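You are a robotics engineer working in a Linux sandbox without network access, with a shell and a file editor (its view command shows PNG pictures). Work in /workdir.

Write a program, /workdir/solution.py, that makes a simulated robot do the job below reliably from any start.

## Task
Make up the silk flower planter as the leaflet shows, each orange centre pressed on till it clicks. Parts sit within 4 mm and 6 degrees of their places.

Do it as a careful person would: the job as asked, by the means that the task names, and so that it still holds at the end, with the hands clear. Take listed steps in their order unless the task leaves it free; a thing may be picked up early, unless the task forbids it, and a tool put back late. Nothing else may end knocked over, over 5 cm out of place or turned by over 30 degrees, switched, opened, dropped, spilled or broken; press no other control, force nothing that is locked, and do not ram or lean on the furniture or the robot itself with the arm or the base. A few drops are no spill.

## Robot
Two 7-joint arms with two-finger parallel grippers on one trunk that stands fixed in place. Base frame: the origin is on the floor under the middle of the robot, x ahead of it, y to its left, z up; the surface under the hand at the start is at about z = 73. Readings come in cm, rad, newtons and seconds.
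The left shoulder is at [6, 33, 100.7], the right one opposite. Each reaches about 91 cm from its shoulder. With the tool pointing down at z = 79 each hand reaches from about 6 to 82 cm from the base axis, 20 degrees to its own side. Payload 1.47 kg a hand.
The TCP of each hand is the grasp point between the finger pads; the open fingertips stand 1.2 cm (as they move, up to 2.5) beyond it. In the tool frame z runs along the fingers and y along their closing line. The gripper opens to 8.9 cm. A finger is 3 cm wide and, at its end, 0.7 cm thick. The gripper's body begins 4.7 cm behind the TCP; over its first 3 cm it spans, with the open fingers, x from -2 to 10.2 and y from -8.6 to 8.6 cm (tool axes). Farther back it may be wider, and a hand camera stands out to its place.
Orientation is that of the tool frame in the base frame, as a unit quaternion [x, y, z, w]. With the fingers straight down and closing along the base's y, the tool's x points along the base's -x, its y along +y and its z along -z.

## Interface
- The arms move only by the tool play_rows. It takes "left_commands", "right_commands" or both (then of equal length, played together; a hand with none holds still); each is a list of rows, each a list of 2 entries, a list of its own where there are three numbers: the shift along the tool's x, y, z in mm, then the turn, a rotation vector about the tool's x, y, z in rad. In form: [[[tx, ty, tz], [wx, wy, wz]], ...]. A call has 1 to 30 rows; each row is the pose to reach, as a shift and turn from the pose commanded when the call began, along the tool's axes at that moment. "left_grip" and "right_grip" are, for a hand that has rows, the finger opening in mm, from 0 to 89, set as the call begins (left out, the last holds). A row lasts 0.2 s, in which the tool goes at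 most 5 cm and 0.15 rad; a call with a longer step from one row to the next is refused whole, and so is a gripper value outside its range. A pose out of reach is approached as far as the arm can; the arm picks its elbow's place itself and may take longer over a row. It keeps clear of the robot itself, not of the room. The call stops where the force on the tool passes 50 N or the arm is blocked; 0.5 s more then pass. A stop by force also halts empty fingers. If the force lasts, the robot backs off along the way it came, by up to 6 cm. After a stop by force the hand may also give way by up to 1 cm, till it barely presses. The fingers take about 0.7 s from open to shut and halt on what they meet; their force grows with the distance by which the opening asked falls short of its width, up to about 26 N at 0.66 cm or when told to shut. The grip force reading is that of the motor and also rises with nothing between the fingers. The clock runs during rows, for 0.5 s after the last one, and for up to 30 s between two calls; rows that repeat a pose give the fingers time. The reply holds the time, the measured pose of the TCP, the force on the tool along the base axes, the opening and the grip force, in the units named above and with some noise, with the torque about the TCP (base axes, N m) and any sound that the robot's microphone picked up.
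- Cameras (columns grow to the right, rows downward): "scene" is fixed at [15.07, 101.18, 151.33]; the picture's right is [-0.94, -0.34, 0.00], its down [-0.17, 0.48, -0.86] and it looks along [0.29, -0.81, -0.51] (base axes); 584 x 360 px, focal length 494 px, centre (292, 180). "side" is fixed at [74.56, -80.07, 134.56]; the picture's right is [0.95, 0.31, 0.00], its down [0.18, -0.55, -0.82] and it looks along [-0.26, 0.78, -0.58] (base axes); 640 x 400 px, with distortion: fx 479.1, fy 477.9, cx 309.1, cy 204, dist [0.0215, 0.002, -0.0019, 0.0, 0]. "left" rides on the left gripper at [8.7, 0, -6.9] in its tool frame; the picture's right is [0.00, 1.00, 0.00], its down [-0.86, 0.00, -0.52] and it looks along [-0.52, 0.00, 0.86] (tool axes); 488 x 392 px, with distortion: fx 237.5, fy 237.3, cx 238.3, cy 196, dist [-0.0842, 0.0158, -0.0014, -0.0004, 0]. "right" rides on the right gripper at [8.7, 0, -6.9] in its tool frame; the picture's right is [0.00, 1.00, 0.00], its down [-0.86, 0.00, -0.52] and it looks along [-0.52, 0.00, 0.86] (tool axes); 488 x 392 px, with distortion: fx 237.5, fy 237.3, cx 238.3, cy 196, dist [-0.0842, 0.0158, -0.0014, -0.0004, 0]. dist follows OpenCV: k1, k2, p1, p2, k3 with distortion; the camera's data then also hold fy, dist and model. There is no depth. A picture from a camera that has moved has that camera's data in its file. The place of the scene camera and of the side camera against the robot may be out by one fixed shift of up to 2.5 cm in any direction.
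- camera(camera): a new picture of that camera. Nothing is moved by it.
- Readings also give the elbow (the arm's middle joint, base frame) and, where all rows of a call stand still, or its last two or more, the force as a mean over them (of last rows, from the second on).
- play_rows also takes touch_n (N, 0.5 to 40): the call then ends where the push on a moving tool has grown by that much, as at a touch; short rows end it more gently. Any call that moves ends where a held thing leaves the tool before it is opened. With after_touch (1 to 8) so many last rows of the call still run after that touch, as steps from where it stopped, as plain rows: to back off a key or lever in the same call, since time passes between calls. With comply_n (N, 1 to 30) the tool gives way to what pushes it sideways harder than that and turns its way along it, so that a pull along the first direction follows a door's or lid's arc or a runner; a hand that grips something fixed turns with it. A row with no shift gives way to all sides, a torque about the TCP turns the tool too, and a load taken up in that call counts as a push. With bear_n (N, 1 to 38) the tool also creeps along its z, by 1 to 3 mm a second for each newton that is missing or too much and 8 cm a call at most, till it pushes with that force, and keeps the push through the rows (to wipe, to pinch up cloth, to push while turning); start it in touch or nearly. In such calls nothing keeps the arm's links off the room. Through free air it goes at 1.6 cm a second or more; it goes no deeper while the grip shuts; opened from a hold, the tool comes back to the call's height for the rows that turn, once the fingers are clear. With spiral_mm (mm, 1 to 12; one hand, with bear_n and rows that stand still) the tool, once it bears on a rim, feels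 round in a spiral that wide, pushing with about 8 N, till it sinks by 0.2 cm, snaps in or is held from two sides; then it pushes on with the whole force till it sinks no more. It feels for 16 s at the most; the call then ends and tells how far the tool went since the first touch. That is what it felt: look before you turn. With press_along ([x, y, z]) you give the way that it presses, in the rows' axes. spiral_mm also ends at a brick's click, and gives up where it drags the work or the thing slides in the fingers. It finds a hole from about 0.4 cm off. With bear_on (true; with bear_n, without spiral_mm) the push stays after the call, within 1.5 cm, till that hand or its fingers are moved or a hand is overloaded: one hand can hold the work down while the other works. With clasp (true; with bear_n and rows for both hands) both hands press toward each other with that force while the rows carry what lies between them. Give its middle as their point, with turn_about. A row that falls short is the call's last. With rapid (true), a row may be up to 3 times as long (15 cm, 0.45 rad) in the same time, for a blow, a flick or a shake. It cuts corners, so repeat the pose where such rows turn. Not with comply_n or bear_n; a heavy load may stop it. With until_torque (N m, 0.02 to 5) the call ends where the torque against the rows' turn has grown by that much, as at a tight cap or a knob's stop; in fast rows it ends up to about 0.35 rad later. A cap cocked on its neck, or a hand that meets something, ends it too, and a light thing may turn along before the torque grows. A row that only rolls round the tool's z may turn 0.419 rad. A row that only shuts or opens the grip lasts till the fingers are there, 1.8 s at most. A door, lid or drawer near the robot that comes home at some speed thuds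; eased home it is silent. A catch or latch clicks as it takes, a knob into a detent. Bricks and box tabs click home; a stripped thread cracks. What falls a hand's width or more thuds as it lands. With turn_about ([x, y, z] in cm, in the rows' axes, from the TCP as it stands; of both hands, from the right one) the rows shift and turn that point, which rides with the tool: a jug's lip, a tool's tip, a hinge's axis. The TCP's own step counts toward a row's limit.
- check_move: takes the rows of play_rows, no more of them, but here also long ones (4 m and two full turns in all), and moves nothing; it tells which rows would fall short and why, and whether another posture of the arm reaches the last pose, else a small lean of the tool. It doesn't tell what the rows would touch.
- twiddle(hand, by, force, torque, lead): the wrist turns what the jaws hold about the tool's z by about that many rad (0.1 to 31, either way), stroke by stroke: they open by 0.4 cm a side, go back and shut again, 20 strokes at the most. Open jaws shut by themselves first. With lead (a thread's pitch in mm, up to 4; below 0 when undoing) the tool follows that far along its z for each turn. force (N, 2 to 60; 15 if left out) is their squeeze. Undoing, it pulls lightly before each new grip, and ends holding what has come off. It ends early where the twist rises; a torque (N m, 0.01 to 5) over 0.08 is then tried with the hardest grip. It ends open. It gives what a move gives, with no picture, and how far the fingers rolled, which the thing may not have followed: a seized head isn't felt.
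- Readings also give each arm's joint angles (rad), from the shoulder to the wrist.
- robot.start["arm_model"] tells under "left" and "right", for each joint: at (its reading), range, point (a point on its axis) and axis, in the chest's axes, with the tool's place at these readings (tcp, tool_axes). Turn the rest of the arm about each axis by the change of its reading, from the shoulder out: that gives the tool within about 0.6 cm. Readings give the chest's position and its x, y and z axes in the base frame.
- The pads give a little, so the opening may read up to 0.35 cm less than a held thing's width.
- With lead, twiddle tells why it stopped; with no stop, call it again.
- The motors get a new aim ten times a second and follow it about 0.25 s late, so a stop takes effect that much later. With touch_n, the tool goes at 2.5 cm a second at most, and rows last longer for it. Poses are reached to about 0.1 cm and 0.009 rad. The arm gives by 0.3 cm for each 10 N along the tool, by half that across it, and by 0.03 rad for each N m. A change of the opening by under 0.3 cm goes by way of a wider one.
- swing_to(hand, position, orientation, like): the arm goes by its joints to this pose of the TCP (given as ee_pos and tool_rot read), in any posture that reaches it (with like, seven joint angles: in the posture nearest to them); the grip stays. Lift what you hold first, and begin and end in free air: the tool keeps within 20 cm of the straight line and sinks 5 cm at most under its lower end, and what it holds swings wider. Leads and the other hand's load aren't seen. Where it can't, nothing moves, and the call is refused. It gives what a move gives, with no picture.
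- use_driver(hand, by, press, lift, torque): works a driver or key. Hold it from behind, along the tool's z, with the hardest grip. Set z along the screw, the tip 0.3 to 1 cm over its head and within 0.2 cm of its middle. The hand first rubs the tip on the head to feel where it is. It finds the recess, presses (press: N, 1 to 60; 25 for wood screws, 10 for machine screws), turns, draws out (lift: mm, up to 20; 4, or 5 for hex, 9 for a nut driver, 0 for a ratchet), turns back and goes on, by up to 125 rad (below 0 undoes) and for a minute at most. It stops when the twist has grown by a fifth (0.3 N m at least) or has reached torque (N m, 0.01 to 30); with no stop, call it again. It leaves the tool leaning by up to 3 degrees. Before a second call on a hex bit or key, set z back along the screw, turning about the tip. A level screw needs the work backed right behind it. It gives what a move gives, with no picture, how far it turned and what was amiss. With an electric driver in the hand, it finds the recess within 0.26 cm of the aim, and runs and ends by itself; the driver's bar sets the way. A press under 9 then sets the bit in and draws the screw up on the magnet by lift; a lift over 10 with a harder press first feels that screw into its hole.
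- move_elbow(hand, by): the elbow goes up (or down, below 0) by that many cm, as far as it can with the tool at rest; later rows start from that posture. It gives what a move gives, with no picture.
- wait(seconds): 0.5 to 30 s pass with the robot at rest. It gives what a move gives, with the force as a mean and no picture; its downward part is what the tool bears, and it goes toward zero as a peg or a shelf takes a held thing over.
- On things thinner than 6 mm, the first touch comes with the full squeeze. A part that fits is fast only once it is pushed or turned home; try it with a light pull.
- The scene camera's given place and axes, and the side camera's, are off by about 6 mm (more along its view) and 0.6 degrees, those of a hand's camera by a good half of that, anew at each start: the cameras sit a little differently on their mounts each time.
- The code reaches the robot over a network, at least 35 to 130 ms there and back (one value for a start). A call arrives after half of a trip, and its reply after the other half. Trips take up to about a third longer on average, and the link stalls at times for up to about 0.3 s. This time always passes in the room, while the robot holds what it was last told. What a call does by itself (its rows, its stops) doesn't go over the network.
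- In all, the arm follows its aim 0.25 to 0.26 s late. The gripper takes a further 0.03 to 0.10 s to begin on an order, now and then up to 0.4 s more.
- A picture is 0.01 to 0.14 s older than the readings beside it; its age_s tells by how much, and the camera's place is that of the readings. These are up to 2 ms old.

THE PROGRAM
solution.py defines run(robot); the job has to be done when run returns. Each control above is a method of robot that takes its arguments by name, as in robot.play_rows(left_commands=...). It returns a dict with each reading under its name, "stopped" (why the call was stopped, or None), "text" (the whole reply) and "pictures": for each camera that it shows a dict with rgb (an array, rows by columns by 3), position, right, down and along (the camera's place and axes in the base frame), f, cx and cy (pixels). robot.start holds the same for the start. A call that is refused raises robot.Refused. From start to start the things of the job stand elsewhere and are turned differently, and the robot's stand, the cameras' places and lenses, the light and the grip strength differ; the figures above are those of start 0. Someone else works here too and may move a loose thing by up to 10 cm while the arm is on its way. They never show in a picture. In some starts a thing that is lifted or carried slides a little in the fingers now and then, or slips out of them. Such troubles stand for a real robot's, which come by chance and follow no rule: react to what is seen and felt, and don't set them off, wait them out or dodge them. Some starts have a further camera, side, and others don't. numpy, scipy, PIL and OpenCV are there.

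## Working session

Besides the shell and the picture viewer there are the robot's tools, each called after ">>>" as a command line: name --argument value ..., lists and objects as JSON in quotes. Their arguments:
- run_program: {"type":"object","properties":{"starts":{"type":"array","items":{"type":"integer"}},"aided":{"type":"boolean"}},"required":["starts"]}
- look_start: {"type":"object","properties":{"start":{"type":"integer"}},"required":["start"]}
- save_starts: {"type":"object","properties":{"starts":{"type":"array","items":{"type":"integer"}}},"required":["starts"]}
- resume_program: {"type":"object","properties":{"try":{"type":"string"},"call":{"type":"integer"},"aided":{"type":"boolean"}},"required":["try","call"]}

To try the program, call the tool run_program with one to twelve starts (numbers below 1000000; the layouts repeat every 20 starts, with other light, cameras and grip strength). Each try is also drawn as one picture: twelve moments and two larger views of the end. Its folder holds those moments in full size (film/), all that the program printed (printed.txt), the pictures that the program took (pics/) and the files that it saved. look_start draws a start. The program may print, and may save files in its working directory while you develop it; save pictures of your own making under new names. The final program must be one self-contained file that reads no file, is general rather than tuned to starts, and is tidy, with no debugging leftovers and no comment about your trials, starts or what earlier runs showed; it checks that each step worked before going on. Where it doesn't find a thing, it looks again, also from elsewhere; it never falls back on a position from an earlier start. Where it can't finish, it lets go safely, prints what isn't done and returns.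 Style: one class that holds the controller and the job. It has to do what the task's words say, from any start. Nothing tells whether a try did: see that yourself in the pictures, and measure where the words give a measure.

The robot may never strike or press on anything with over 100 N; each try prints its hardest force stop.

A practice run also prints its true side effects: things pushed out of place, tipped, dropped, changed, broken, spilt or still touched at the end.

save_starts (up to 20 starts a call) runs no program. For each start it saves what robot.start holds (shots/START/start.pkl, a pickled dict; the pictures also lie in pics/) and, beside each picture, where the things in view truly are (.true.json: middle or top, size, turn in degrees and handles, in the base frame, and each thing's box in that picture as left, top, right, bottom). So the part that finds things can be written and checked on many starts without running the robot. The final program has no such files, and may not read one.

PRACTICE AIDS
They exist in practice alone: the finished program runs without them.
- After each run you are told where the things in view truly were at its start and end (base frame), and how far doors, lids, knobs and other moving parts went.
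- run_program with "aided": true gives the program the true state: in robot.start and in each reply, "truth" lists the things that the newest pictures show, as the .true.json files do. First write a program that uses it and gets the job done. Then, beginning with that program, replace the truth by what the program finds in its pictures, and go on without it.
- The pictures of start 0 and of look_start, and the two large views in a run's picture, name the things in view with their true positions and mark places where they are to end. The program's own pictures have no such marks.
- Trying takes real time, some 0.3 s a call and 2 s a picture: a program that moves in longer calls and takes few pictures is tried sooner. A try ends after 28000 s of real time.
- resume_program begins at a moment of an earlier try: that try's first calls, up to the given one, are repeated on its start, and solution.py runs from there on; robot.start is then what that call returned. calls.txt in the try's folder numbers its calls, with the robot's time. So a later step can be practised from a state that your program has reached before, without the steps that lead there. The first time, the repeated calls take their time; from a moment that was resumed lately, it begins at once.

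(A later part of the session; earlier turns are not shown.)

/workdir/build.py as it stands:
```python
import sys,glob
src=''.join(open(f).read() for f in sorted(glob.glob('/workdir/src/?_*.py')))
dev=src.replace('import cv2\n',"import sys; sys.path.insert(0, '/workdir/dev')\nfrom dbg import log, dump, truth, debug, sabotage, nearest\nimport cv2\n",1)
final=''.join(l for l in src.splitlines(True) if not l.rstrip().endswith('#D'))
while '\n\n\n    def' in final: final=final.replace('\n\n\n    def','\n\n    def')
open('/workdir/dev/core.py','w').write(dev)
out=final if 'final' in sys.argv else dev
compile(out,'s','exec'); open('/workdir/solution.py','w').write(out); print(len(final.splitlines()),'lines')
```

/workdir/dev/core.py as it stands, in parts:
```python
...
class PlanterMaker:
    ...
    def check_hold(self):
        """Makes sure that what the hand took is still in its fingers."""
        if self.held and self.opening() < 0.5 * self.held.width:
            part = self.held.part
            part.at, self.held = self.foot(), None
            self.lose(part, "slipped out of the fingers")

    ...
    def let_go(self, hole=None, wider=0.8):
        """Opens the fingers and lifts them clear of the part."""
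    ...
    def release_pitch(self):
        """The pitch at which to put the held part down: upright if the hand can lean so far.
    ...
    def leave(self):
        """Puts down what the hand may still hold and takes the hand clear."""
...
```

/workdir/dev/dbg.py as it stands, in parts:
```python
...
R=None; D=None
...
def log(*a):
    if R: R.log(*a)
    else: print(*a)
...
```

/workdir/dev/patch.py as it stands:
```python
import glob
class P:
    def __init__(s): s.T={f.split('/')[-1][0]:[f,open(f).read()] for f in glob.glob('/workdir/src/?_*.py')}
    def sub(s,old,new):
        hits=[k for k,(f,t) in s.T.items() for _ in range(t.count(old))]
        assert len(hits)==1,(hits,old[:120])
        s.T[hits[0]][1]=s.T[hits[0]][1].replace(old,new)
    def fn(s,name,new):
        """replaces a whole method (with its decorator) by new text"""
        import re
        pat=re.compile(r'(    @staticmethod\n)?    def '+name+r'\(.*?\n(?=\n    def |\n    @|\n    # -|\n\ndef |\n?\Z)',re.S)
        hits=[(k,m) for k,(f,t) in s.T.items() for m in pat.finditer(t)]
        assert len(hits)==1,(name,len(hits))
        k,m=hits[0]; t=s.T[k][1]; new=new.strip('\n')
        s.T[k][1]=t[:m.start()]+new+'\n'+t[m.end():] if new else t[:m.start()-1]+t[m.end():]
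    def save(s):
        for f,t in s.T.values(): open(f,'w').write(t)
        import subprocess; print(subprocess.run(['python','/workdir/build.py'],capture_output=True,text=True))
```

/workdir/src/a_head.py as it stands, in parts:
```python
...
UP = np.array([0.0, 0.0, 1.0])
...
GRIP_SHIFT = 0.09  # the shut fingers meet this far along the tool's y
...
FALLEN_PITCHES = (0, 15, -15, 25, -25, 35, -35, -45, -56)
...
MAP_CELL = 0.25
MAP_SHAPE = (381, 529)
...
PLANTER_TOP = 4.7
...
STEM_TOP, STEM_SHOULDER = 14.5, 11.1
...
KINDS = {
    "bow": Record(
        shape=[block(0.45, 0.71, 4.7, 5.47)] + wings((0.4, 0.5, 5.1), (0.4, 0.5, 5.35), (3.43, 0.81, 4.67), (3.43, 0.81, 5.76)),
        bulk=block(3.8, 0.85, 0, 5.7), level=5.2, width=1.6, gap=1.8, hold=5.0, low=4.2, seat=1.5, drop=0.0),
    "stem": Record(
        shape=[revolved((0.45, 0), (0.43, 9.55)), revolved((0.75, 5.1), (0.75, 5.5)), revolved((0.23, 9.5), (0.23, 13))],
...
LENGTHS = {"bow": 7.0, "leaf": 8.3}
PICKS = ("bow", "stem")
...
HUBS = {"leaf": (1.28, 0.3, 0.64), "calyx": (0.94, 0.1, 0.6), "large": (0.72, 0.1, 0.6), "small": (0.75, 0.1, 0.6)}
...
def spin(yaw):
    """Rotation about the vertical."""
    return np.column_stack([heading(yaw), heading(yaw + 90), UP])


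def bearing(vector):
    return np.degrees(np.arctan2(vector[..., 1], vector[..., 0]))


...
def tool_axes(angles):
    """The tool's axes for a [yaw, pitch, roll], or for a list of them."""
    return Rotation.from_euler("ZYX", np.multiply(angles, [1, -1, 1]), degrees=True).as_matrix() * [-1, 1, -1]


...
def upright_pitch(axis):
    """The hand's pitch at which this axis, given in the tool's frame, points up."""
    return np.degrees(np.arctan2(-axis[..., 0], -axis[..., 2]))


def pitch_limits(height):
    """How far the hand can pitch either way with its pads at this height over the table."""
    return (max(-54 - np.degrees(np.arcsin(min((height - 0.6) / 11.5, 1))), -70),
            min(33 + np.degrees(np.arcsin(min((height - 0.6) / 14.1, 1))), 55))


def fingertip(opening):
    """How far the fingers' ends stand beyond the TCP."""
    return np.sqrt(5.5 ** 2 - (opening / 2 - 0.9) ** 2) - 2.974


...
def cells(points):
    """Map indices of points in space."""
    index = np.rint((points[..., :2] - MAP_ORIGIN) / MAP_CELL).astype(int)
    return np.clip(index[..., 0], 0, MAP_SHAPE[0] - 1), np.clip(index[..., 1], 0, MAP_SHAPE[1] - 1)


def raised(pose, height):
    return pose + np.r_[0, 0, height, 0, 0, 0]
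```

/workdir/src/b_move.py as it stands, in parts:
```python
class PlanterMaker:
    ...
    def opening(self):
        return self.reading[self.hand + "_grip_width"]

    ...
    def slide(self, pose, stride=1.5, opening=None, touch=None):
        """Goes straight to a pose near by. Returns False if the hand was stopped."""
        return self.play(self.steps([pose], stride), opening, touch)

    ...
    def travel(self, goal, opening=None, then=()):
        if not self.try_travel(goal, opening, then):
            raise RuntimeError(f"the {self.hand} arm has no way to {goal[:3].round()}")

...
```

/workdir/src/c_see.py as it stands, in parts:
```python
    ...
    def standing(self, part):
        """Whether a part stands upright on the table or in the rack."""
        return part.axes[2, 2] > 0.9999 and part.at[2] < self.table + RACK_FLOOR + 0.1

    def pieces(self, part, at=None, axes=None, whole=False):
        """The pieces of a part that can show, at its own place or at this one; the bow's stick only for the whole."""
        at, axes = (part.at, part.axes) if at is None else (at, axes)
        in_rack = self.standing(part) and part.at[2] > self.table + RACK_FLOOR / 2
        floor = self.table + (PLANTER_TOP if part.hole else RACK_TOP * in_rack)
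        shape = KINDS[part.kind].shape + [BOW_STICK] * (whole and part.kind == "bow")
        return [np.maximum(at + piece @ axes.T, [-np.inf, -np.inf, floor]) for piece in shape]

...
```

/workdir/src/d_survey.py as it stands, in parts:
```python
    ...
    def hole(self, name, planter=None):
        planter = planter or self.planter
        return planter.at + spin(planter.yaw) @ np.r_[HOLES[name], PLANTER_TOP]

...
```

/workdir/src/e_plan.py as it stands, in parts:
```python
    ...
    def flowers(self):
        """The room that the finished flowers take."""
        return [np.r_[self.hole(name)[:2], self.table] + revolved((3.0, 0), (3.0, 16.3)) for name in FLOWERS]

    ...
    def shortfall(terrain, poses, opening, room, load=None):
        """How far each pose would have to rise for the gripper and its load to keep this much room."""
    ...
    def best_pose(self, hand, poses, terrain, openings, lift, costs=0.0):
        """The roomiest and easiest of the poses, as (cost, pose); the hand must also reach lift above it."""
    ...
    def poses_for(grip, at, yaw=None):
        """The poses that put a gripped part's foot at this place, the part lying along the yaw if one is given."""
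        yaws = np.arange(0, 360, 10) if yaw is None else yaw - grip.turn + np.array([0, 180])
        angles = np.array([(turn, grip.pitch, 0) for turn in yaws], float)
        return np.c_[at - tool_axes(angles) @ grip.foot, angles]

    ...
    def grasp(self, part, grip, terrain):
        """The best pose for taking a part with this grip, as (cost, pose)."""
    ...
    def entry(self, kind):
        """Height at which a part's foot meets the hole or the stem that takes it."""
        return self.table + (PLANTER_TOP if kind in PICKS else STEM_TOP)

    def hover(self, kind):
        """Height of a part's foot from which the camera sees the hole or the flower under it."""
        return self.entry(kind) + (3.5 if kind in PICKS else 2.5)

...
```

```bash
cd /workdir; export OMP_NUM_THREADS=1 OPENBLAS_NUM_THREADS=1
cat > tmp/p5.py <<'E'
import sys; sys.path.insert(0,'/workdir/dev')
from patch import P
p=P()
p.fn('fallen_grasps','''
    def fallen_grasps(self, part, grip):
        """Poses for taking a part that lies anyhow, and their costs: the least if it can then be turned upright."""
        form = KINDS[part.kind]
        axis = part.axes[:, 2]
        closing = part.axes[:, 0 if grip.turn else 1] if part.kind in LENGTHS else None
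        turn, pitch, aside, depth = np.array(list(product(
            range(0, 360, 15), FALLEN_PITCHES, (-1.25, -0.6, 0, 0.6, 1.25), (0.2, 0.45, 0.8)))).T
        angles = np.c_[turn + (bearing(axis) if closing is None else bearing(closing) + 90), pitch, 0 * turn]
        axes = tool_axes(angles)
        askew = abs(axes[:, :, 1] @ axis) if closing is None else np.linalg.norm(np.cross(axes[:, :, 1], closing), axis=1)

        def overhang(lean):
            sin, cos = np.sin(np.radians(lean)), np.cos(np.radians(lean))
            return 1.5 * abs(sin) - aside * sin + depth * cos

        upright = upright_pitch(axis @ axes)
        release = np.clip(upright, *pitch_limits(form.level + 1.5))
        tilt = abs(upright - release)
        height = form.hold - (PLANTER_TOP - form.seat + 0.3) * (part.kind in PICKS)
        fall = np.maximum(overhang(release) - np.where(tilt > 45, grip.width / 2, height), 0)
        in_vain = tilt > 92 if part.kind in HUBS else (tilt > 0) | (fall > 0) & (part.kind in PICKS)
        costs = (8 * askew + 9 * in_vain + tilt / 20 + 1.5 * fall + abs(aside) - 3 * (depth - 0.8)
                 + (abs(release) + abs(pitch)) / 40 + 3 * (part.kind == "leaf") * bool(grip.turn))
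        floor = np.vstack(self.pieces(part, whole=True))[:, 2].min()
        heart = np.maximum(part.at + form.hold * axis, [-np.inf, -np.inf, floor + 0.5])
        pads = np.c_[aside, np.full_like(aside, GRIP_SHIFT), fingertip(grip.width) - depth]
        able = (askew < 0.45) & (heart[2] - overhang(pitch) > floor + 0.12)
        return np.c_[heart - np.einsum("nij,nj->ni", axes, pads), angles][able], costs[able]
''')
p.fn('set_down','''
    def resting_pose(self, pitch, rise):
        """A pose that has the held part over a roomy spot near the planter, best where both hands can take it again."""
        held = self.held
        part, form = held.part, KINDS[held.part.kind]
        body = (held.foot + form.bulk @ held.axes.T) @ tool_axes([0, pitch, 0]).T
        base = np.r_[(body.max(0) + body.min(0))[:2] / 2, body[:, 2].min()]
        hold = Record(pitch=pitch, foot=base @ tool_axes([0, pitch, 0]))
        level = [np.zeros(MAP_SHAPE)] * 2
        rise += max(self.shortfall(level, self.poses_for(hold, np.zeros(3))[:1], held.opening, 0)[0], 0) + 0.1
        terrain = self.terrain(extra=self.flowers())
        room = ndimage.distance_transform_edt(self.bare & (terrain[0] <= self.table + 0.01)) * MAP_CELL
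        spots = np.array([(x, y, self.table) for x in np.arange(27, self.planter.at[0], 1.5) for y in np.arange(-39, 40, 1.5)])
        spots = spots[room[cells(spots)] > np.linalg.norm((body - base)[:, :2], axis=1).max() + 0.5]
        spots = spots[np.linalg.norm(spots - part.at, axis=1) > 4]
        worth = np.minimum(room[cells(spots)], 7.0 if pitch == held.pitch else 10.0)
        worth -= 0.1 * np.linalg.norm(spots[:, :2] - [self.planter.at[0] - 16, 0], axis=1)
        lying = pitch != held.pitch and part.kind not in HUBS
        grips = [grip for grip in self.grips(part.kind) if not grip.pitch and (lying or not grip.turn)]
        options = []
        for index in np.argsort(-worth)[:400:2]:
            poses = self.poses_for(hold, spots[index] + rise * UP)
            cost, pose = self.best_pose(self.hand, poses, terrain, (held.width, held.opening), 3.5)
            if np.isfinite(cost) and len(options) < 60:
                axes = tool_axes(pose[3:])
                there = Record(kind=part.kind, hole=None, at=pose[:3] + axes @ held.foot if lying else spots[index],
                               axes=axes @ held.axes if lying else spin(pose[3] + held.turn))
                again = [min(self.grasp(there, grip, terrain)[0], 20 if lying else 6) for grip in grips]
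                options.append((cost - worth[index] + (min(again) if lying else sum(again)), pose))
        return min(options, key=lambda option: option[0])[1] if options else None

    def set_down(self):
        """Puts the held part on the table, as upright as the hand can turn it."""
        held = self.held
        pitch = self.release_pitch()
        for rise in (0, 1.5, 3.0):
            pose = self.resting_pose(pitch, rise)
            if pose is not None:
                break
        else:
            raise RuntimeError(f"there is no room to set the {held.part.kind} down")
        log('  set down', pose.round(1), 'part pitch', round(held.pitch), 'rise', round(rise, 1))  #D
        self.travel(raised(pose, 1.2), then=[pose])
        self.slide(raised(pose, -0.4), 0.1, touch=2.5)
        self.check_hold()
        self.let_go(wider=0.8 if pitch == held.pitch else 2.5)
        held.part.moves += 1
        held.part.lost = not held.sure or rise > 0
''')
p.save()
E
python tmp/p5.py
(python tmp/t25.py 0 > tmp/o0.txt 2>&1 &  python tmp/t25.py 1 > tmp/o1.txt 2>&1; wait); cat tmp/o0.txt tmp/o1.txt | sed 's/  */ /g; s/ 0\. \]/]/g; s/part pitch.*rise/r/' | sort -s -k1,2
```

```text
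CompletedProcess(args=['python', '/workdir/build.py'], returncode=0, stdout='1506 lines\n', stderr='')
bow 90 [51. 8.] room 4.2 grasp [ 50.8 8.5 75.2 -48.8 0.] 13.1|pitch -90 turn 90|set down [ 48.9 12.7 75.4 -20. 0.] r 0 11
bow 90 [ 68. -28.] room 4.2 grasp [ 66.8 -28.3 75.4 -16.6 -15.] 18.2|pitch -105 turn 90|set down [ 35.9 6.5 75.5 -20. -15.] r 0 6
bow 90 [39. 2.] room 4.8 grasp [ 35.4 2.6 75.2 -20.1 0.] 16.1|pitch -90 turn 90|set down [ 37.6 7.7 75.3 -20. 0.] r 0 5
bow 90 [51. 15.] room 4.0 grasp [ 51.1 12.9 75.2 -68.9 0.] 15.6|pitch 90 turn 90|set down [ 39.7 5.9 75.3 -20. -0.] r 0 7
bow 90 [ 59. -26.] room 4.8 grasp [ 58.7 -25. 75.2 -130.8 0.] 17.1|pitch -90 turn 90|set down [ 48.9 12.7 75.4 -20. 0.] r 0 10
bow 90 [46. 25.] room 5.8 grasp [46. 27.2 75.2 95.5 0.] 14.7|pitch 90 turn 90|set down [42.6 -8.3 75.4 20. -0.] r 0 12
calyx 180 [ 70. -32.] room 2.8 grasp [ 69.7 -32.3 76.1 -342.1 35.] 14.1|pitch -145 turn 0|set down [ 36.4 -14. 75.9 -200. -68.1] r 0 11
calyx 180 [64. 2.] room 2.8 grasp [64.6 2.2 75.8 1.2 0.] 20.5|pitch -180 turn 0|set down [ 37. -0.1 75.9 -140. -68.1] r 0 10
calyx 180 [ 52. -23.] room 2.7 grasp [ 51.5 -23.2 76. -314.9 35.] 13.9|pitch -145 turn 0|set down [ 24.4 3.6 75.9 -160. -68.1] r 0 7
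calyx 180 [ 58. -22.] room 2.5 ROOM large|grasp [ 56.9 -28. 75.4 -110. 0.] 1.6|pitch -0 turn 0|set down [ 37.5 11.9 75.5 -20. -0.] r 0 9
calyx 180 [41. 25.] room 2.5 grasp [40.8 24.7 76.1 44. 35.] 12.1|pitch -145 turn 0|set down [ 33.2 -5. 75.9 120. -68.1] r 0 8
calyx 180 [ 36. -10.] room 2.8 grasp [ 36.4 -10. 76. 90.5 35.] 14.9|pitch -145 turn 0|set down [ 25.9 -12.5 75.9 160. -68.1] r 0 8
calyx 60 [ 48. -20.] room 2.8 grasp [ 48.2 -19. 76.1 -115.1 0.] 3.3|pitch -60 turn 0|set down [ 47.5 1.9 75.6 -110. -60.] r 0 11
calyx 60 [37. 16.] room 3.3 grasp [ 37. 16.6 76. -65.2 0.] 3.0|pitch -60 turn 0|set down [ 31.6 -5.7 75.6 -80. -60.] r 0 11
calyx 60 [40. 15.] room 4.3 grasp [ 40.2 15.8 76. -99.9 0.] 4.2|pitch -60 turn 0|set down [ 37. 16.9 75.5 -110. -60.] r 0 9
calyx 60 [ 56. -29.] room 2.9 grasp [ 56.1 -27.4 76. -94.1 0.] 5.0|pitch -59 turn 0|set down [ 32.3 4.1 76.1 -140. -59.1] r 0 10
calyx 60 [ 39. -24.] room 4.0 grasp [ 39.4 -23.3 75.9 -102.3 15.] 4.3|pitch -45 turn 0|set down [ 28.6 4.8 75.8 -80. -45.] r 0 10
calyx 60 [37. 16.] room 2.8 grasp [37.3 15.6 76. 78.6 0.] 7.5|pitch -56 turn 0|set down [ 32.3 3.7 75.9 220. -56.3] r 0 9
centre 180 [31. 9.] room 3.4 grasp [30.9 9. 75.8 7.2 0.] 19.1|pitch -180 turn 0|set down [ 35.9 -2.5 75.8 -90. -56.] r 0 16
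centre 180 [ 38. -10.] room 5.5 grasp [ 37.6 -10. 75.8 -18.2 0.] 18.9|pitch -180 turn 0|set down [ 33.6 -13.1 75.9 -200. -56.] r 0 16
centre 180 [ 59. -15.] room 5.0 grasp [ 59. -14.8 75.8 -81.2 0.] 19.3|pitch -180 turn 0|set down [ 36.9 0.6 75.9 -120. -56.] r 0 18
centre 180 [ 54. -24.] room 2.5 grasp [ 54.4 -24. 75.8 -40.4 0.] 20.3|pitch -180 turn 0|set down [ 36.7 0.4 75.7 -120. -56.] r 0 18
centre 180 [61. 6.] room 2.9 grasp [ 61.1 5.6 75.8 -98.8 0.] 24.6|pitch -180 turn 0|set down [ 47.3 1.4 75.7 -110. -56.] r 0 17
centre 180 [44. -2.] room 4.0 grasp [45. -1.6 75.8 3.9 0.] 19.5|pitch 180 turn 0|set down [ 43. -13.4 76.3 -20. 34.6] r 0 19
centre 90 [48. 19.] room 5.6 grasp [ 47.7 19.7 76.1 295.7 25.] 10.9|pitch -65 turn 0|set down [37.1 5.8 76.3 20. 25.] r 0 18
centre 90 [50. 7.] room 3.2 grasp [ 49. 7.2 76.1 -12. 25.] 5.7|pitch -65 turn 0|set down [ 46.9 -4.2 76.2 -20. 25.] r 0 19
centre 90 [ 71. -38.] room 4.9 grasp [ 71.4 -37.9 75.8 -203.5 0.] 14.1|pitch -90 turn 0|set down [ 47.3 0.2 76. -20. 0.] r 0 16
centre 90 [ 53. -23.] room 4.7 grasp [ 53.6 -23.4 76.4 -219.8 25.] 13.1|pitch -65 turn 0|set down [ 47.4 -0.2 76.5 -20. 25.] r 0 18
centre 90 [ 55. -24.] room 2.4 grasp [ 56.2 -25.4 76.1 -245.4 25.] 7.2|pitch -65 turn 0|set down [ 39.4 13.8 76.3 -20. 25.] r 0 17
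centre 90 [68. 19.] room 5.2 grasp [ 67.9 18. 75.8 122.8 0.] 19.2|pitch -90 turn 0|set down [ 49. -18.6 76. 20. 0.] r 0 16
large 180 [59. -6.] room 3.5 grasp [58.5 -6. 75.8 11. 35.] 13.2|pitch -145 turn 0|set down [ 52.5 -19.4 75.9 -40. -68.1] r 0 10
large 180 [ 44. -13.] room 4.2 grasp [ 43.8 -13. 75.8 70.7 25.] 10.1|pitch -155 turn 0|set down [ 33. -12.1 75.9 140. -68.1] r 0 6
large 180 [40. 18.] room 5.0 grasp [ 39.9 18.1 75.8 -59.3 35.] 10.8|pitch -145 turn 0|set down [ 32.6 -12.7 75.9 -200. -68.1] r 0 7
large 180 [ 44. -23.] room 3.4 grasp [ 43.7 -23. 75.7 -43.4 25.] 9.9|pitch -155 turn 0|set down [ 40.6 -3. 75.9 -130. -68.1] r 0 5
large 180 [ 48. -17.] room 4.2 grasp [ 47.7 -17.7 75.8 -68.2 25.] 11.1|pitch -155 turn 0|set down [ 37.3 -19.9 75.9 -210. -68.1] r 0 5
large 180 [46. 29.] room 3.7 grasp [ 45.6 28.7 75.8 292.5 25.] 11.6|pitch -155 turn 0|set down [ 33. -12.1 75.9 140. -68.1] r 0 7
leaf 180 [ 60. -22.] room 4.8 grasp [ 60.4 -22.7 75.8 -63.8 -56.] 11.5|pitch 124 turn 0|set down [ 32.1 -12.2 77.7 -30. 47.8] r 0 9
leaf 180 [ 47. -27.] room 4.1 grasp [ 46.4 -26.7 75.2 -203.6 35.] 19.4|pitch -145 turn 90|set down [ 27.4 13.8 76.1 -130. -70.] r 0 3
leaf 180 [ 60. -26.] room 4.0 grasp [ 59.5 -26.2 76.1 -26.3 35.] 13.1|pitch -145 turn 0|set down [ 46.6 -6.8 76.6 -120. -70.] r 0 8
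leaf 180 [ 64. -18.] room 4.2 grasp [ 63.7 -18. 75.3 -281.3 35.] 19.9|pitch -145 turn 90|set down [ 36.2 15.5 76.2 -140. -70.] r 0 2
leaf 180 [ 53. -29.] room 4.9 grasp [ 53.6 -28.2 76. -321.4 -45.] 25.5|pitch 135 turn 0|set down [ 47. -17.6 77.8 -10. 47.8] r 0 8
leaf 180 [40. -4.] room 4.2 grasp [ 40.2 -3.5 76.1 -41. 35.] 15.3|pitch -145 turn 0|set down [ 26.4 13.3 76.4 -140. -70.] r 0 6
small 180 [ 47. -17.] room 2.7 grasp [ 47.8 -17.5 75.8 -43.2 -56.] 10.7|pitch 124 turn 0|set down [ 37. 14.1 76.6 -20. 44.5] r 0 8
small 180 [40. 19.] room 2.9 grasp [ 39.7 18.9 76. -48.3 35.] 10.6|pitch -145 turn 0|set down [ 26.3 11.7 75.8 -170. -68.1] r 0 7
small 180 [49. 1.] room 3.5 grasp [ 49.1 1.5 76. -45. 35.] 11.5|pitch -145 turn 0|set down [ 35.4 5.3 75.9 -160. -68.1] r 0 9
small 180 [ 63. -26.] room 6.2 grasp [ 63.5 -25.8 76.1 -2.5 25.] 10.7|pitch -155 turn 0|set down [ 32.3 -7.4 75.9 -180. -68.1] r 0 6
small 180 [ 47. -24.] room 4.0 grasp [ 47.3 -23.8 76. -280.4 25.] 12.4|pitch -155 turn 0|set down [ 35.4 5.3 75.9 -160. -68.1] r 0 10
small 180 [ 51. -12.] room 3.4 grasp [ 51.1 -12.3 76. -11.1 35.] 11.4|pitch -145 turn 0|set down [ 47.7 -2.3 75.9 -260. -68.1] r 0 7
small 70 [68. 18.] room 4.6 grasp [69.9 18.2 76.4 -1. 0.] 7.3|pitch 70 turn 0|set down [ 40.5 -15.1 77.4 20. 44.5] r 0 10
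small 70 [ 59. -34.] room 2.9 grasp [ 60.3 -35.6 76.2 -46.2 -45.] 8.4|pitch 24 turn 0|set down [ 36.6 6. 76.9 -20. 24.4] r 0 10
small 70 [48. 24.] room 2.5 NOPLAN 1
small 70 [ 41. -29.] room 3.2 grasp [ 40.4 -28.1 76.3 -234.2 -15.] 4.5|pitch 55 turn 0|set down [ 27.5 12.3 76.5 -20. 44.5] r 0 10
small 70 [ 76. -33.] room 4.6 grasp [ 75.7 -32.5 76.8 -138.3 0.] 3.8|pitch -70 turn 0|set down [ 47. -6. 75.9 -120. -68.1] r 0 9
small 70 [56. 10.] room 2.6 grasp [ 56.4 9.8 77. -12. 0.] 4.3|pitch 70 turn 0|set down [ 39.2 -14.6 77. -20. 44.5] r 0 11
stem 90 [ 61. -23.] room 5.7 grasp [ 59.9 -24.7 76.1 -334.1 25.] 8.7|pitch -65 turn 0|setting purple [ 56.6 -6.6 82.7 -50. -65.] 0.2 1
stem 90 [51. 18.] room 5.4 grasp [48.6 17.3 76.1 18.3 25.] 4.8|pitch -65 turn 0|setting yellow [ 65.3 -10.1 83. -70. -65.] 0.3 1
stem 90 [ 54. -26.] room 5.7 grasp [ 55. -28.3 76.1 -62.5 -35.] 5.8|pitch 55 turn 0|setting yellow [ 66.4 -4.3 83.4 -20. 55.] 0.0 1
stem 90 [ 63. -16.] room 5.5 grasp [ 62.9 -18.5 76.1 -94.2 -45.] 5.0|pitch 45 turn 0|setting yellow [ 55.4 1.7 83.9 -20. 45.] 0.0 1
stem 90 [ 40. -36.] room 5.5 grasp [ 38.4 -36.5 75.8 -152.6 0.] 14.7|pitch 90 turn 0|set down [ 30.1 -17.2 75.7 -20. -0.] r 0 1
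stem 90 [38. -6.] room 5.0 grasp [ 37.1 -3.7 76. -82. 25.] 5.1|pitch -65 turn 0|setting purple [ 51.2 -16.9 83.7 -60. -65.] 0.3 1
```

```bash
cd /workdir; export OMP_NUM_THREADS=1 OPENBLAS_NUM_THREADS=1
cat > tmp/p6.py <<'E'
import sys; sys.path.insert(0,'/workdir/dev')
from patch import P
p=P()
p.sub('''def pitch_limits(height):
    """How far the hand can pitch either way with its pads at this height over the table."""
    return (max(-54 - np.degrees(np.arcsin(min((height - 0.6) / 11.5, 1))), -70),
            min(33 + np.degrees(np.arcsin(min((height - 0.6) / 14.1, 1))), 55))


''','')
p.sub('''FALLEN_PITCHES = (0, 15, -15, 25, -25, 35, -35, -45, -56)
''','''FALLEN_PITCHES = (0, 15, -15, 25, -25, 35, -35, -45, -56)
RELEASE_PITCHES = (-67, 46)  # the ends of the range in which the hand can stand a part on the table
''')
p.sub('''        release = np.clip(upright, *pitch_limits(form.level + 1.5))
''','''        release = np.clip(upright, *((-67, 67) if part.kind in PICKS else RELEASE_PITCHES))
''')
p.sub('''        height = form.hold - (PLANTER_TOP - form.seat + 0.3) * (part.kind in PICKS)
''','')
p.sub('grip.width / 2, height), 0)','grip.width / 2, form.hold), 0)')
p.sub('''in_vain = tilt > 92 if part.kind in HUBS else (tilt > 0) | (fall > 0) & (part.kind in PICKS)''','''in_vain = tilt > (92 if part.kind in HUBS else 0)''')
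p.fn('release_pitch','''
    def release_pitch(self):
        """The pitch at which to put the held part down: upright if the hand can lean so far.

        Else a flat part is tipped far enough to fall on to its foot, and a tall one is laid on its side.
        """
        pitch = self.held.pitch
        nearest = np.clip(pitch, *RELEASE_PITCHES)
        if nearest == pitch or self.held.part.kind in HUBS:
            return nearest
        return np.clip(pitch - 90 * np.sign(pitch), min(FALLEN_PITCHES), max(FALLEN_PITCHES))
'''.replace('nearest','utmost'))
p.sub('''foot=foot, cost=cost))''','''foot=foot,
                                drop=form.drop, cost=cost))''')
p.sub('''at = np.r_[self.hole(hole)[:2], self.table + form.seat + form.drop]''','''at = np.r_[self.hole(hole)[:2], self.table + form.seat + grip.drop]''')
p.sub('''        self.held = Record(part=part, hand=self.hand, foot=foot, axes=axes, pitch=upright_pitch(axes[:, 2]), turn=grip.turn,
                           width=self.opening(), opening=grip.opening, sure=self.standing(part))
''','''        form = KINDS[part.kind]
        low = min(([x, 0, fingertip(grip.width)] - foot) @ axes[:, 2] for x in (-1.5, 1.5))
        self.held = Record(part=part, hand=self.hand, foot=foot, axes=axes, pitch=upright_pitch(axes[:, 2]), turn=grip.turn,
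                           width=self.opening(), opening=grip.opening, sure=self.standing(part),
                           drop=max(form.drop, PLANTER_TOP + 0.5 - form.seat - low))
''')
p.sub('''        rest = self.table + form.seat + form.drop
''','''        rest = self.table + form.seat + self.held.drop
''')
p.sub('''raised(trial, STEM_SHOULDER - form.seat - form.drop + 0.45), 0.15, touch=2.5):
                level, catch, misses = self.table + STEM_SHOULDER, 0.1, []''','''raised(trial, shoulder - rest + 0.45), 0.15, touch=2.5):
                level, catch, misses = shoulder, 0.1, []''')
p.sub('''        level, misses = self.entry(kind), []
''','''        level, shoulder, misses = self.entry(kind), self.table + STEM_SHOULDER, []
''')
p.sub('-0.3 * (not form.drop))','-0.3 * (not self.held.drop))')
p.sub('self.hover(kind) - self.table - form.seat - form.drop)','self.hover(kind) - self.table - form.seat - held.drop)')
p.save()
E
python tmp/p6.py; python dev/lint.py
sed -i "s/(('stem',90),.*'centre',180)):/(('bow',90),('bow',90),('centre',90),('stem',90)):/" tmp/t25.py
(python tmp/t25.py 0 > tmp/o0.txt 2>&1 &  python tmp/t25.py 1 > tmp/o1.txt 2>&1; wait); cat tmp/o0.txt tmp/o1.txt | sed 's/  */ /g; s/ 0\. \]/]/g; s/part pitch.*rise/r/' | sort -s -k1,2
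```

```text
CompletedProcess(args=['python', '/workdir/build.py'], returncode=0, stdout='1502 lines\n', stderr='')
undefined self. set() unused methods set()
undefined names set() unused set()
long lines []
bow 90 [37. 17.] room 4.0 grasp [ 37.8 17.3 75.6 -41.8 -25.] 6.8|pitch 65 turn 90|set down [ 35.7 -14.8 75.8 -20. -25.] r 0 13
bow 90 [52. 14.] room 6.9 grasp [51. 13.8 75.6 13.4 25.] 4.8|pitch -65 turn 90|setting bow [ 63.1 -8.7 80.3 -186.2 -65.] 2.1 1
bow 90 [ 71. -31.] room 4.1 ROOM small|grasp [ 73.4 -23.2 76.3 -10. 0.] 1.1|pitch -0 turn 0|set down [ 48. -0.1 76.4 -20. -0.] r 0 8
bow 90 [ 65. -28.] room 4.6 grasp [ 63.3 -28.6 75.4 -11.1 -15.] 18.3|pitch -105 turn 90|set down [ 41.8 24.2 75.5 -10. -15.] r 0 11
bow 90 [ 60. -22.] room 4.8 grasp [ 59.3 -21.1 75.6 -153.8 -25.] 5.4|pitch 65 turn 90|set down [ 36. -14.1 75.8 -20. -25.] r 0 8
bow 90 [ 54. -26.] room 4.1 grasp [ 53.5 -26. 75.8 -148.2 -45.] 11.7|pitch 45 turn 90|setting bow [ 59.1 -12.3 80.7 -0.3 45.] 1.1 0
bow 90 [40. 15.] room 4.7 grasp [ 39.7 16.4 75.7 -76.3 25.] 5.9|pitch -65 turn 90|setting bow [ 51.8 -2.5 80.4 -189. -65.] 2.1 1
bow 90 [50. 18.] room 5.6 grasp [49.9 19.2 75.2 80.8 0.] 17.6|pitch 90 turn 90|set down [37.2 4.6 75.3 50. 0.] r 0 7
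bow 90 [ 44. -12.] room 5.3 grasp [ 43.2 -12. 75.7 -39.8 35.] 4.7|pitch -55 turn 90|setting bow [ 49.8 -0.2 80.5 -180. -55.] 2.1 1
bow 90 [ 54. -14.] room 5.2 grasp [ 53.6 -14.4 75.2 -112.3 0.] 16.8|pitch -90 turn 90|set down [ 33.4 -14. 75.4 -20. 0.] r 0 11
bow 90 [ 58. -16.] room 4.3 grasp [ 57.3 -16.9 75.3 -113.7 0.] 17.8|pitch -90 turn 90|set down [ 42.4 -14. 75.4 -20. 0.] r 0 5
bow 90 [39. 2.] room 6.3 grasp [ 39. -0.2 75.4 -100.2 -56.] 4.0|pitch 34 turn 90|setting bow [53.1 -2.9 80.6 7.2 34.] 1.2 1
centre 90 [ 59. -27.] room 3.5 grasp [ 59.9 -26.6 75.7 -329. 0.] 16.5|pitch 90 turn 0|set down [ 30.6 -16.8 75.9 -20. 0.] r 0 16
centre 90 [ 60. -27.] room 3.4 grasp [ 60. -27.1 76.3 -327.1 25.] 9.2|pitch -65 turn 0|set down [ 24.5 3.7 75.5 -160. -65.] r 0 5
centre 90 [63. 16.] room 3.4 grasp [62.7 15.8 76. 39.9 15.] 15.9|pitch -75 turn 0|set down [37.5 -0.1 76.2 20. 15.] r 0 10
centre 90 [55. 18.] room 2.7 grasp [ 54.3 18. 76.1 295.7 25.] 13.0|pitch -65 turn 0|set down [ 35.2 0.6 75.5 160. -65.] r 0 10
centre 90 [ 56. -12.] room 3.8 grasp [ 54.9 -11.9 76.3 -30.6 25.] 7.2|pitch -65 turn 0|set down [ 35. 5.2 75.5 -160. -65.] r 0 7
centre 90 [ 32. -20.] room 5.6 grasp [ 32.3 -21.3 76. -75.4 -45.] 8.4|pitch 45 turn 0|set down [ 27.9 -11. 76.7 -20. 45.] r 0 6
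stem 90 [ 64. -25.] room 7.0 grasp [ 62.2 -26.5 76.4 -154.1 -25.] 9.3|pitch 65 turn 0|setting purple [ 56.3 -5.3 82.8 -30. 65.] 0.1 0
stem 90 [ 52. -32.] room 5.2 grasp [ 54.1 -31.3 76.2 -166.2 25.] 5.5|pitch -65 turn 0|setting pink [ 65.8 -4.4 83. -70. -65.] 0.3 0
stem 90 [ 56. -14.] room 5.0 grasp [ 56.8 -13.3 75.8 64.7 0.] 20.0|pitch 90 turn 0|set down [ 34.9 -11.7 75.7 20. 0.] r 0 2
stem 90 [33. 14.] room 5.4 grasp [31.5 12.1 76.1 40.1 35.] 5.0|pitch -55 turn 0|setting purple [ 51.6 -16.8 83.4 -50. -55.] 0.2 1
stem 90 [ 56. -33.] room 5.2 grasp [ 57.8 -33.6 76.2 -16.8 -25.] 5.6|pitch 65 turn 0|setting purple [ 62.8 -19. 83. -20. 65.] 0.0 0
stem 90 [ 58. -24.] room 5.9 grasp [ 59.3 -22.5 76.1 -289.1 -25.] 6.3|pitch 65 turn 0|setting pink [ 54.1 11.7 83. -20. 65.] 0.0 0
```

```bash
cd /workdir; cat >> dev/dbg.py <<'E'
def final(job):
    T=(R and R.last_truth) or []
    P=[t for t in T if 'planter' in t['name']]
    if not P or job.planter is None: return
    Z={'stem':81.0,'leaf':80.8,'calyx':84.6,'large':86.1,'small':86.9}; out=[]; n=0
    for h in ('pink','yellow','purple','bow'):
        at=job.hole(h)
        for t in T:
            if t is P[0] or np.linalg.norm(np.array(t['centre'][:2])-at[:2])>1.5: continue
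            k=[k for k in Z if k in t['name']]; n+=1; bad=[]
            if k and abs(t['centre'][2]-Z[k[0]])>0.15: bad.append(f"z{t['centre'][2]}")
            if t['tilt']>3: bad.append(f"tilt{t['tilt']}")
            if not k or k[0]=='leaf': bad.append(f"yaw{(t['yaw']-P[0]['yaw']+90)%180-90:.0f}")
            if k and k[0] in('large','small') and h not in t['name']: bad.append('COLOUR')
            if bad: out.append(h[:3]+' '+(k[0] if k else t['name'])+' '+' '.join(bad))
    log('FINAL',n,'parts;',', '.join(out))
E
sed -i 's/sabotage, nearest/sabotage, nearest, final/' build.py
cat > tmp/p7.py <<'E'
import sys; sys.path.insert(0,'/workdir/dev')
from patch import P
p=P()
p.sub('''        try:
            self.leave()
''','''        final(self)  #D
        try:
            self.leave()
''')
p.save()
E
python tmp/p7.py
cat > dev/summ.py <<'E'
import sys,re,glob
import numpy as np
def sq(s): return re.sub(r'np\.float\d+\(([^)]*)\)',r'\1',re.sub(r' +',' ',s)).replace('[ ','[').replace(' ]',']').strip()
for run in sorted(sum([glob.glob('/workdir/runs/'+a+'*') for a in sys.argv[1:]],[])):
    L=open(run+'/log.txt').read().split('\n'); blocks=[[('survey','','')]]; pic=call=t=''
    for l in L:
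        if l.startswith('  #'):
            w=l.split(); call=w[0]
            if w[1].startswith('pic'): pic=w[1]
            elif w[1]=='check': blocks[-1].append(('  CHECK '+l[l.index('check')+5:][:200],call,pic))
            else:
                t=w[1]; rest=re.sub(r'\{.*\}','',l.split(' w ')[1]).split(None,1)
                if len(rest)>1 and not rest[1].strip().startswith(('touch','snap')) and rest[1].strip(): blocks[-1].append(('  STOP '+rest[1][:110],call,pic))
            continue
        if l.startswith('PLAN '): blocks.append([])
        blocks[-1].append((l,call,pic))
    print('==',run[14:],call,t,len(blocks)-1,'plans |',sq(open(run+'/printed.txt').read()[-300:].replace('\n',' ')))
    for b in blocks:
        notes=[]; pr=[l for l,_,_ in b if 'probe' in l]
        for l,c,p in b[1:]:
            w=l.split()
            if not w: continue
            if w[0]=='review':
                if abs(float(w[3]))>3 or float(w[4])<0.6: notes.append(p+' '+sq(l))
            elif w[0]=='hub':
                v=[float(x) for x in re.search(r'\[([^\]]*)\]',l).group(1).split()]
                if np.abs(v).max()>0.2 or float(l.split(']')[1].split()[0])>=0.3: notes.append(p+' '+sq(l))
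            elif w[0]=='push':
                if float(w[1])>12: notes.append(sq(l))
            elif w[0]=='WAYS': notes.append(sq(l).replace('None, ','').replace(', ',' '))
            elif w[0].isupper() and w[0]!='TRUE': notes.append((c+' '+p+' ' if w[0] in('MISHAP','BLOB','SABOTAGE','STOP','DOUBT','BAD','STRAIGHTEN') else '')+sq(l)[:210])
        if len(pr)>2: notes.append(f'{len(pr)} probes: '+' '.join(sq(re.search(r'foot (\[.*\])',l).group(1))+re.search(r'entry (\S+)',l).group(1) for l in pr[-4:]))
        if notes: print(' ',b[0][1],sq(b[0][0])[5:70],'|',' | '.join(notes))
E
cat dev/cfg.json
```

```text
CompletedProcess(args=['python', '/workdir/build.py'], returncode=0, stdout='1502 lines\n', stderr='')
{"p":{},"each":1,"tilt":[15,45]}
```

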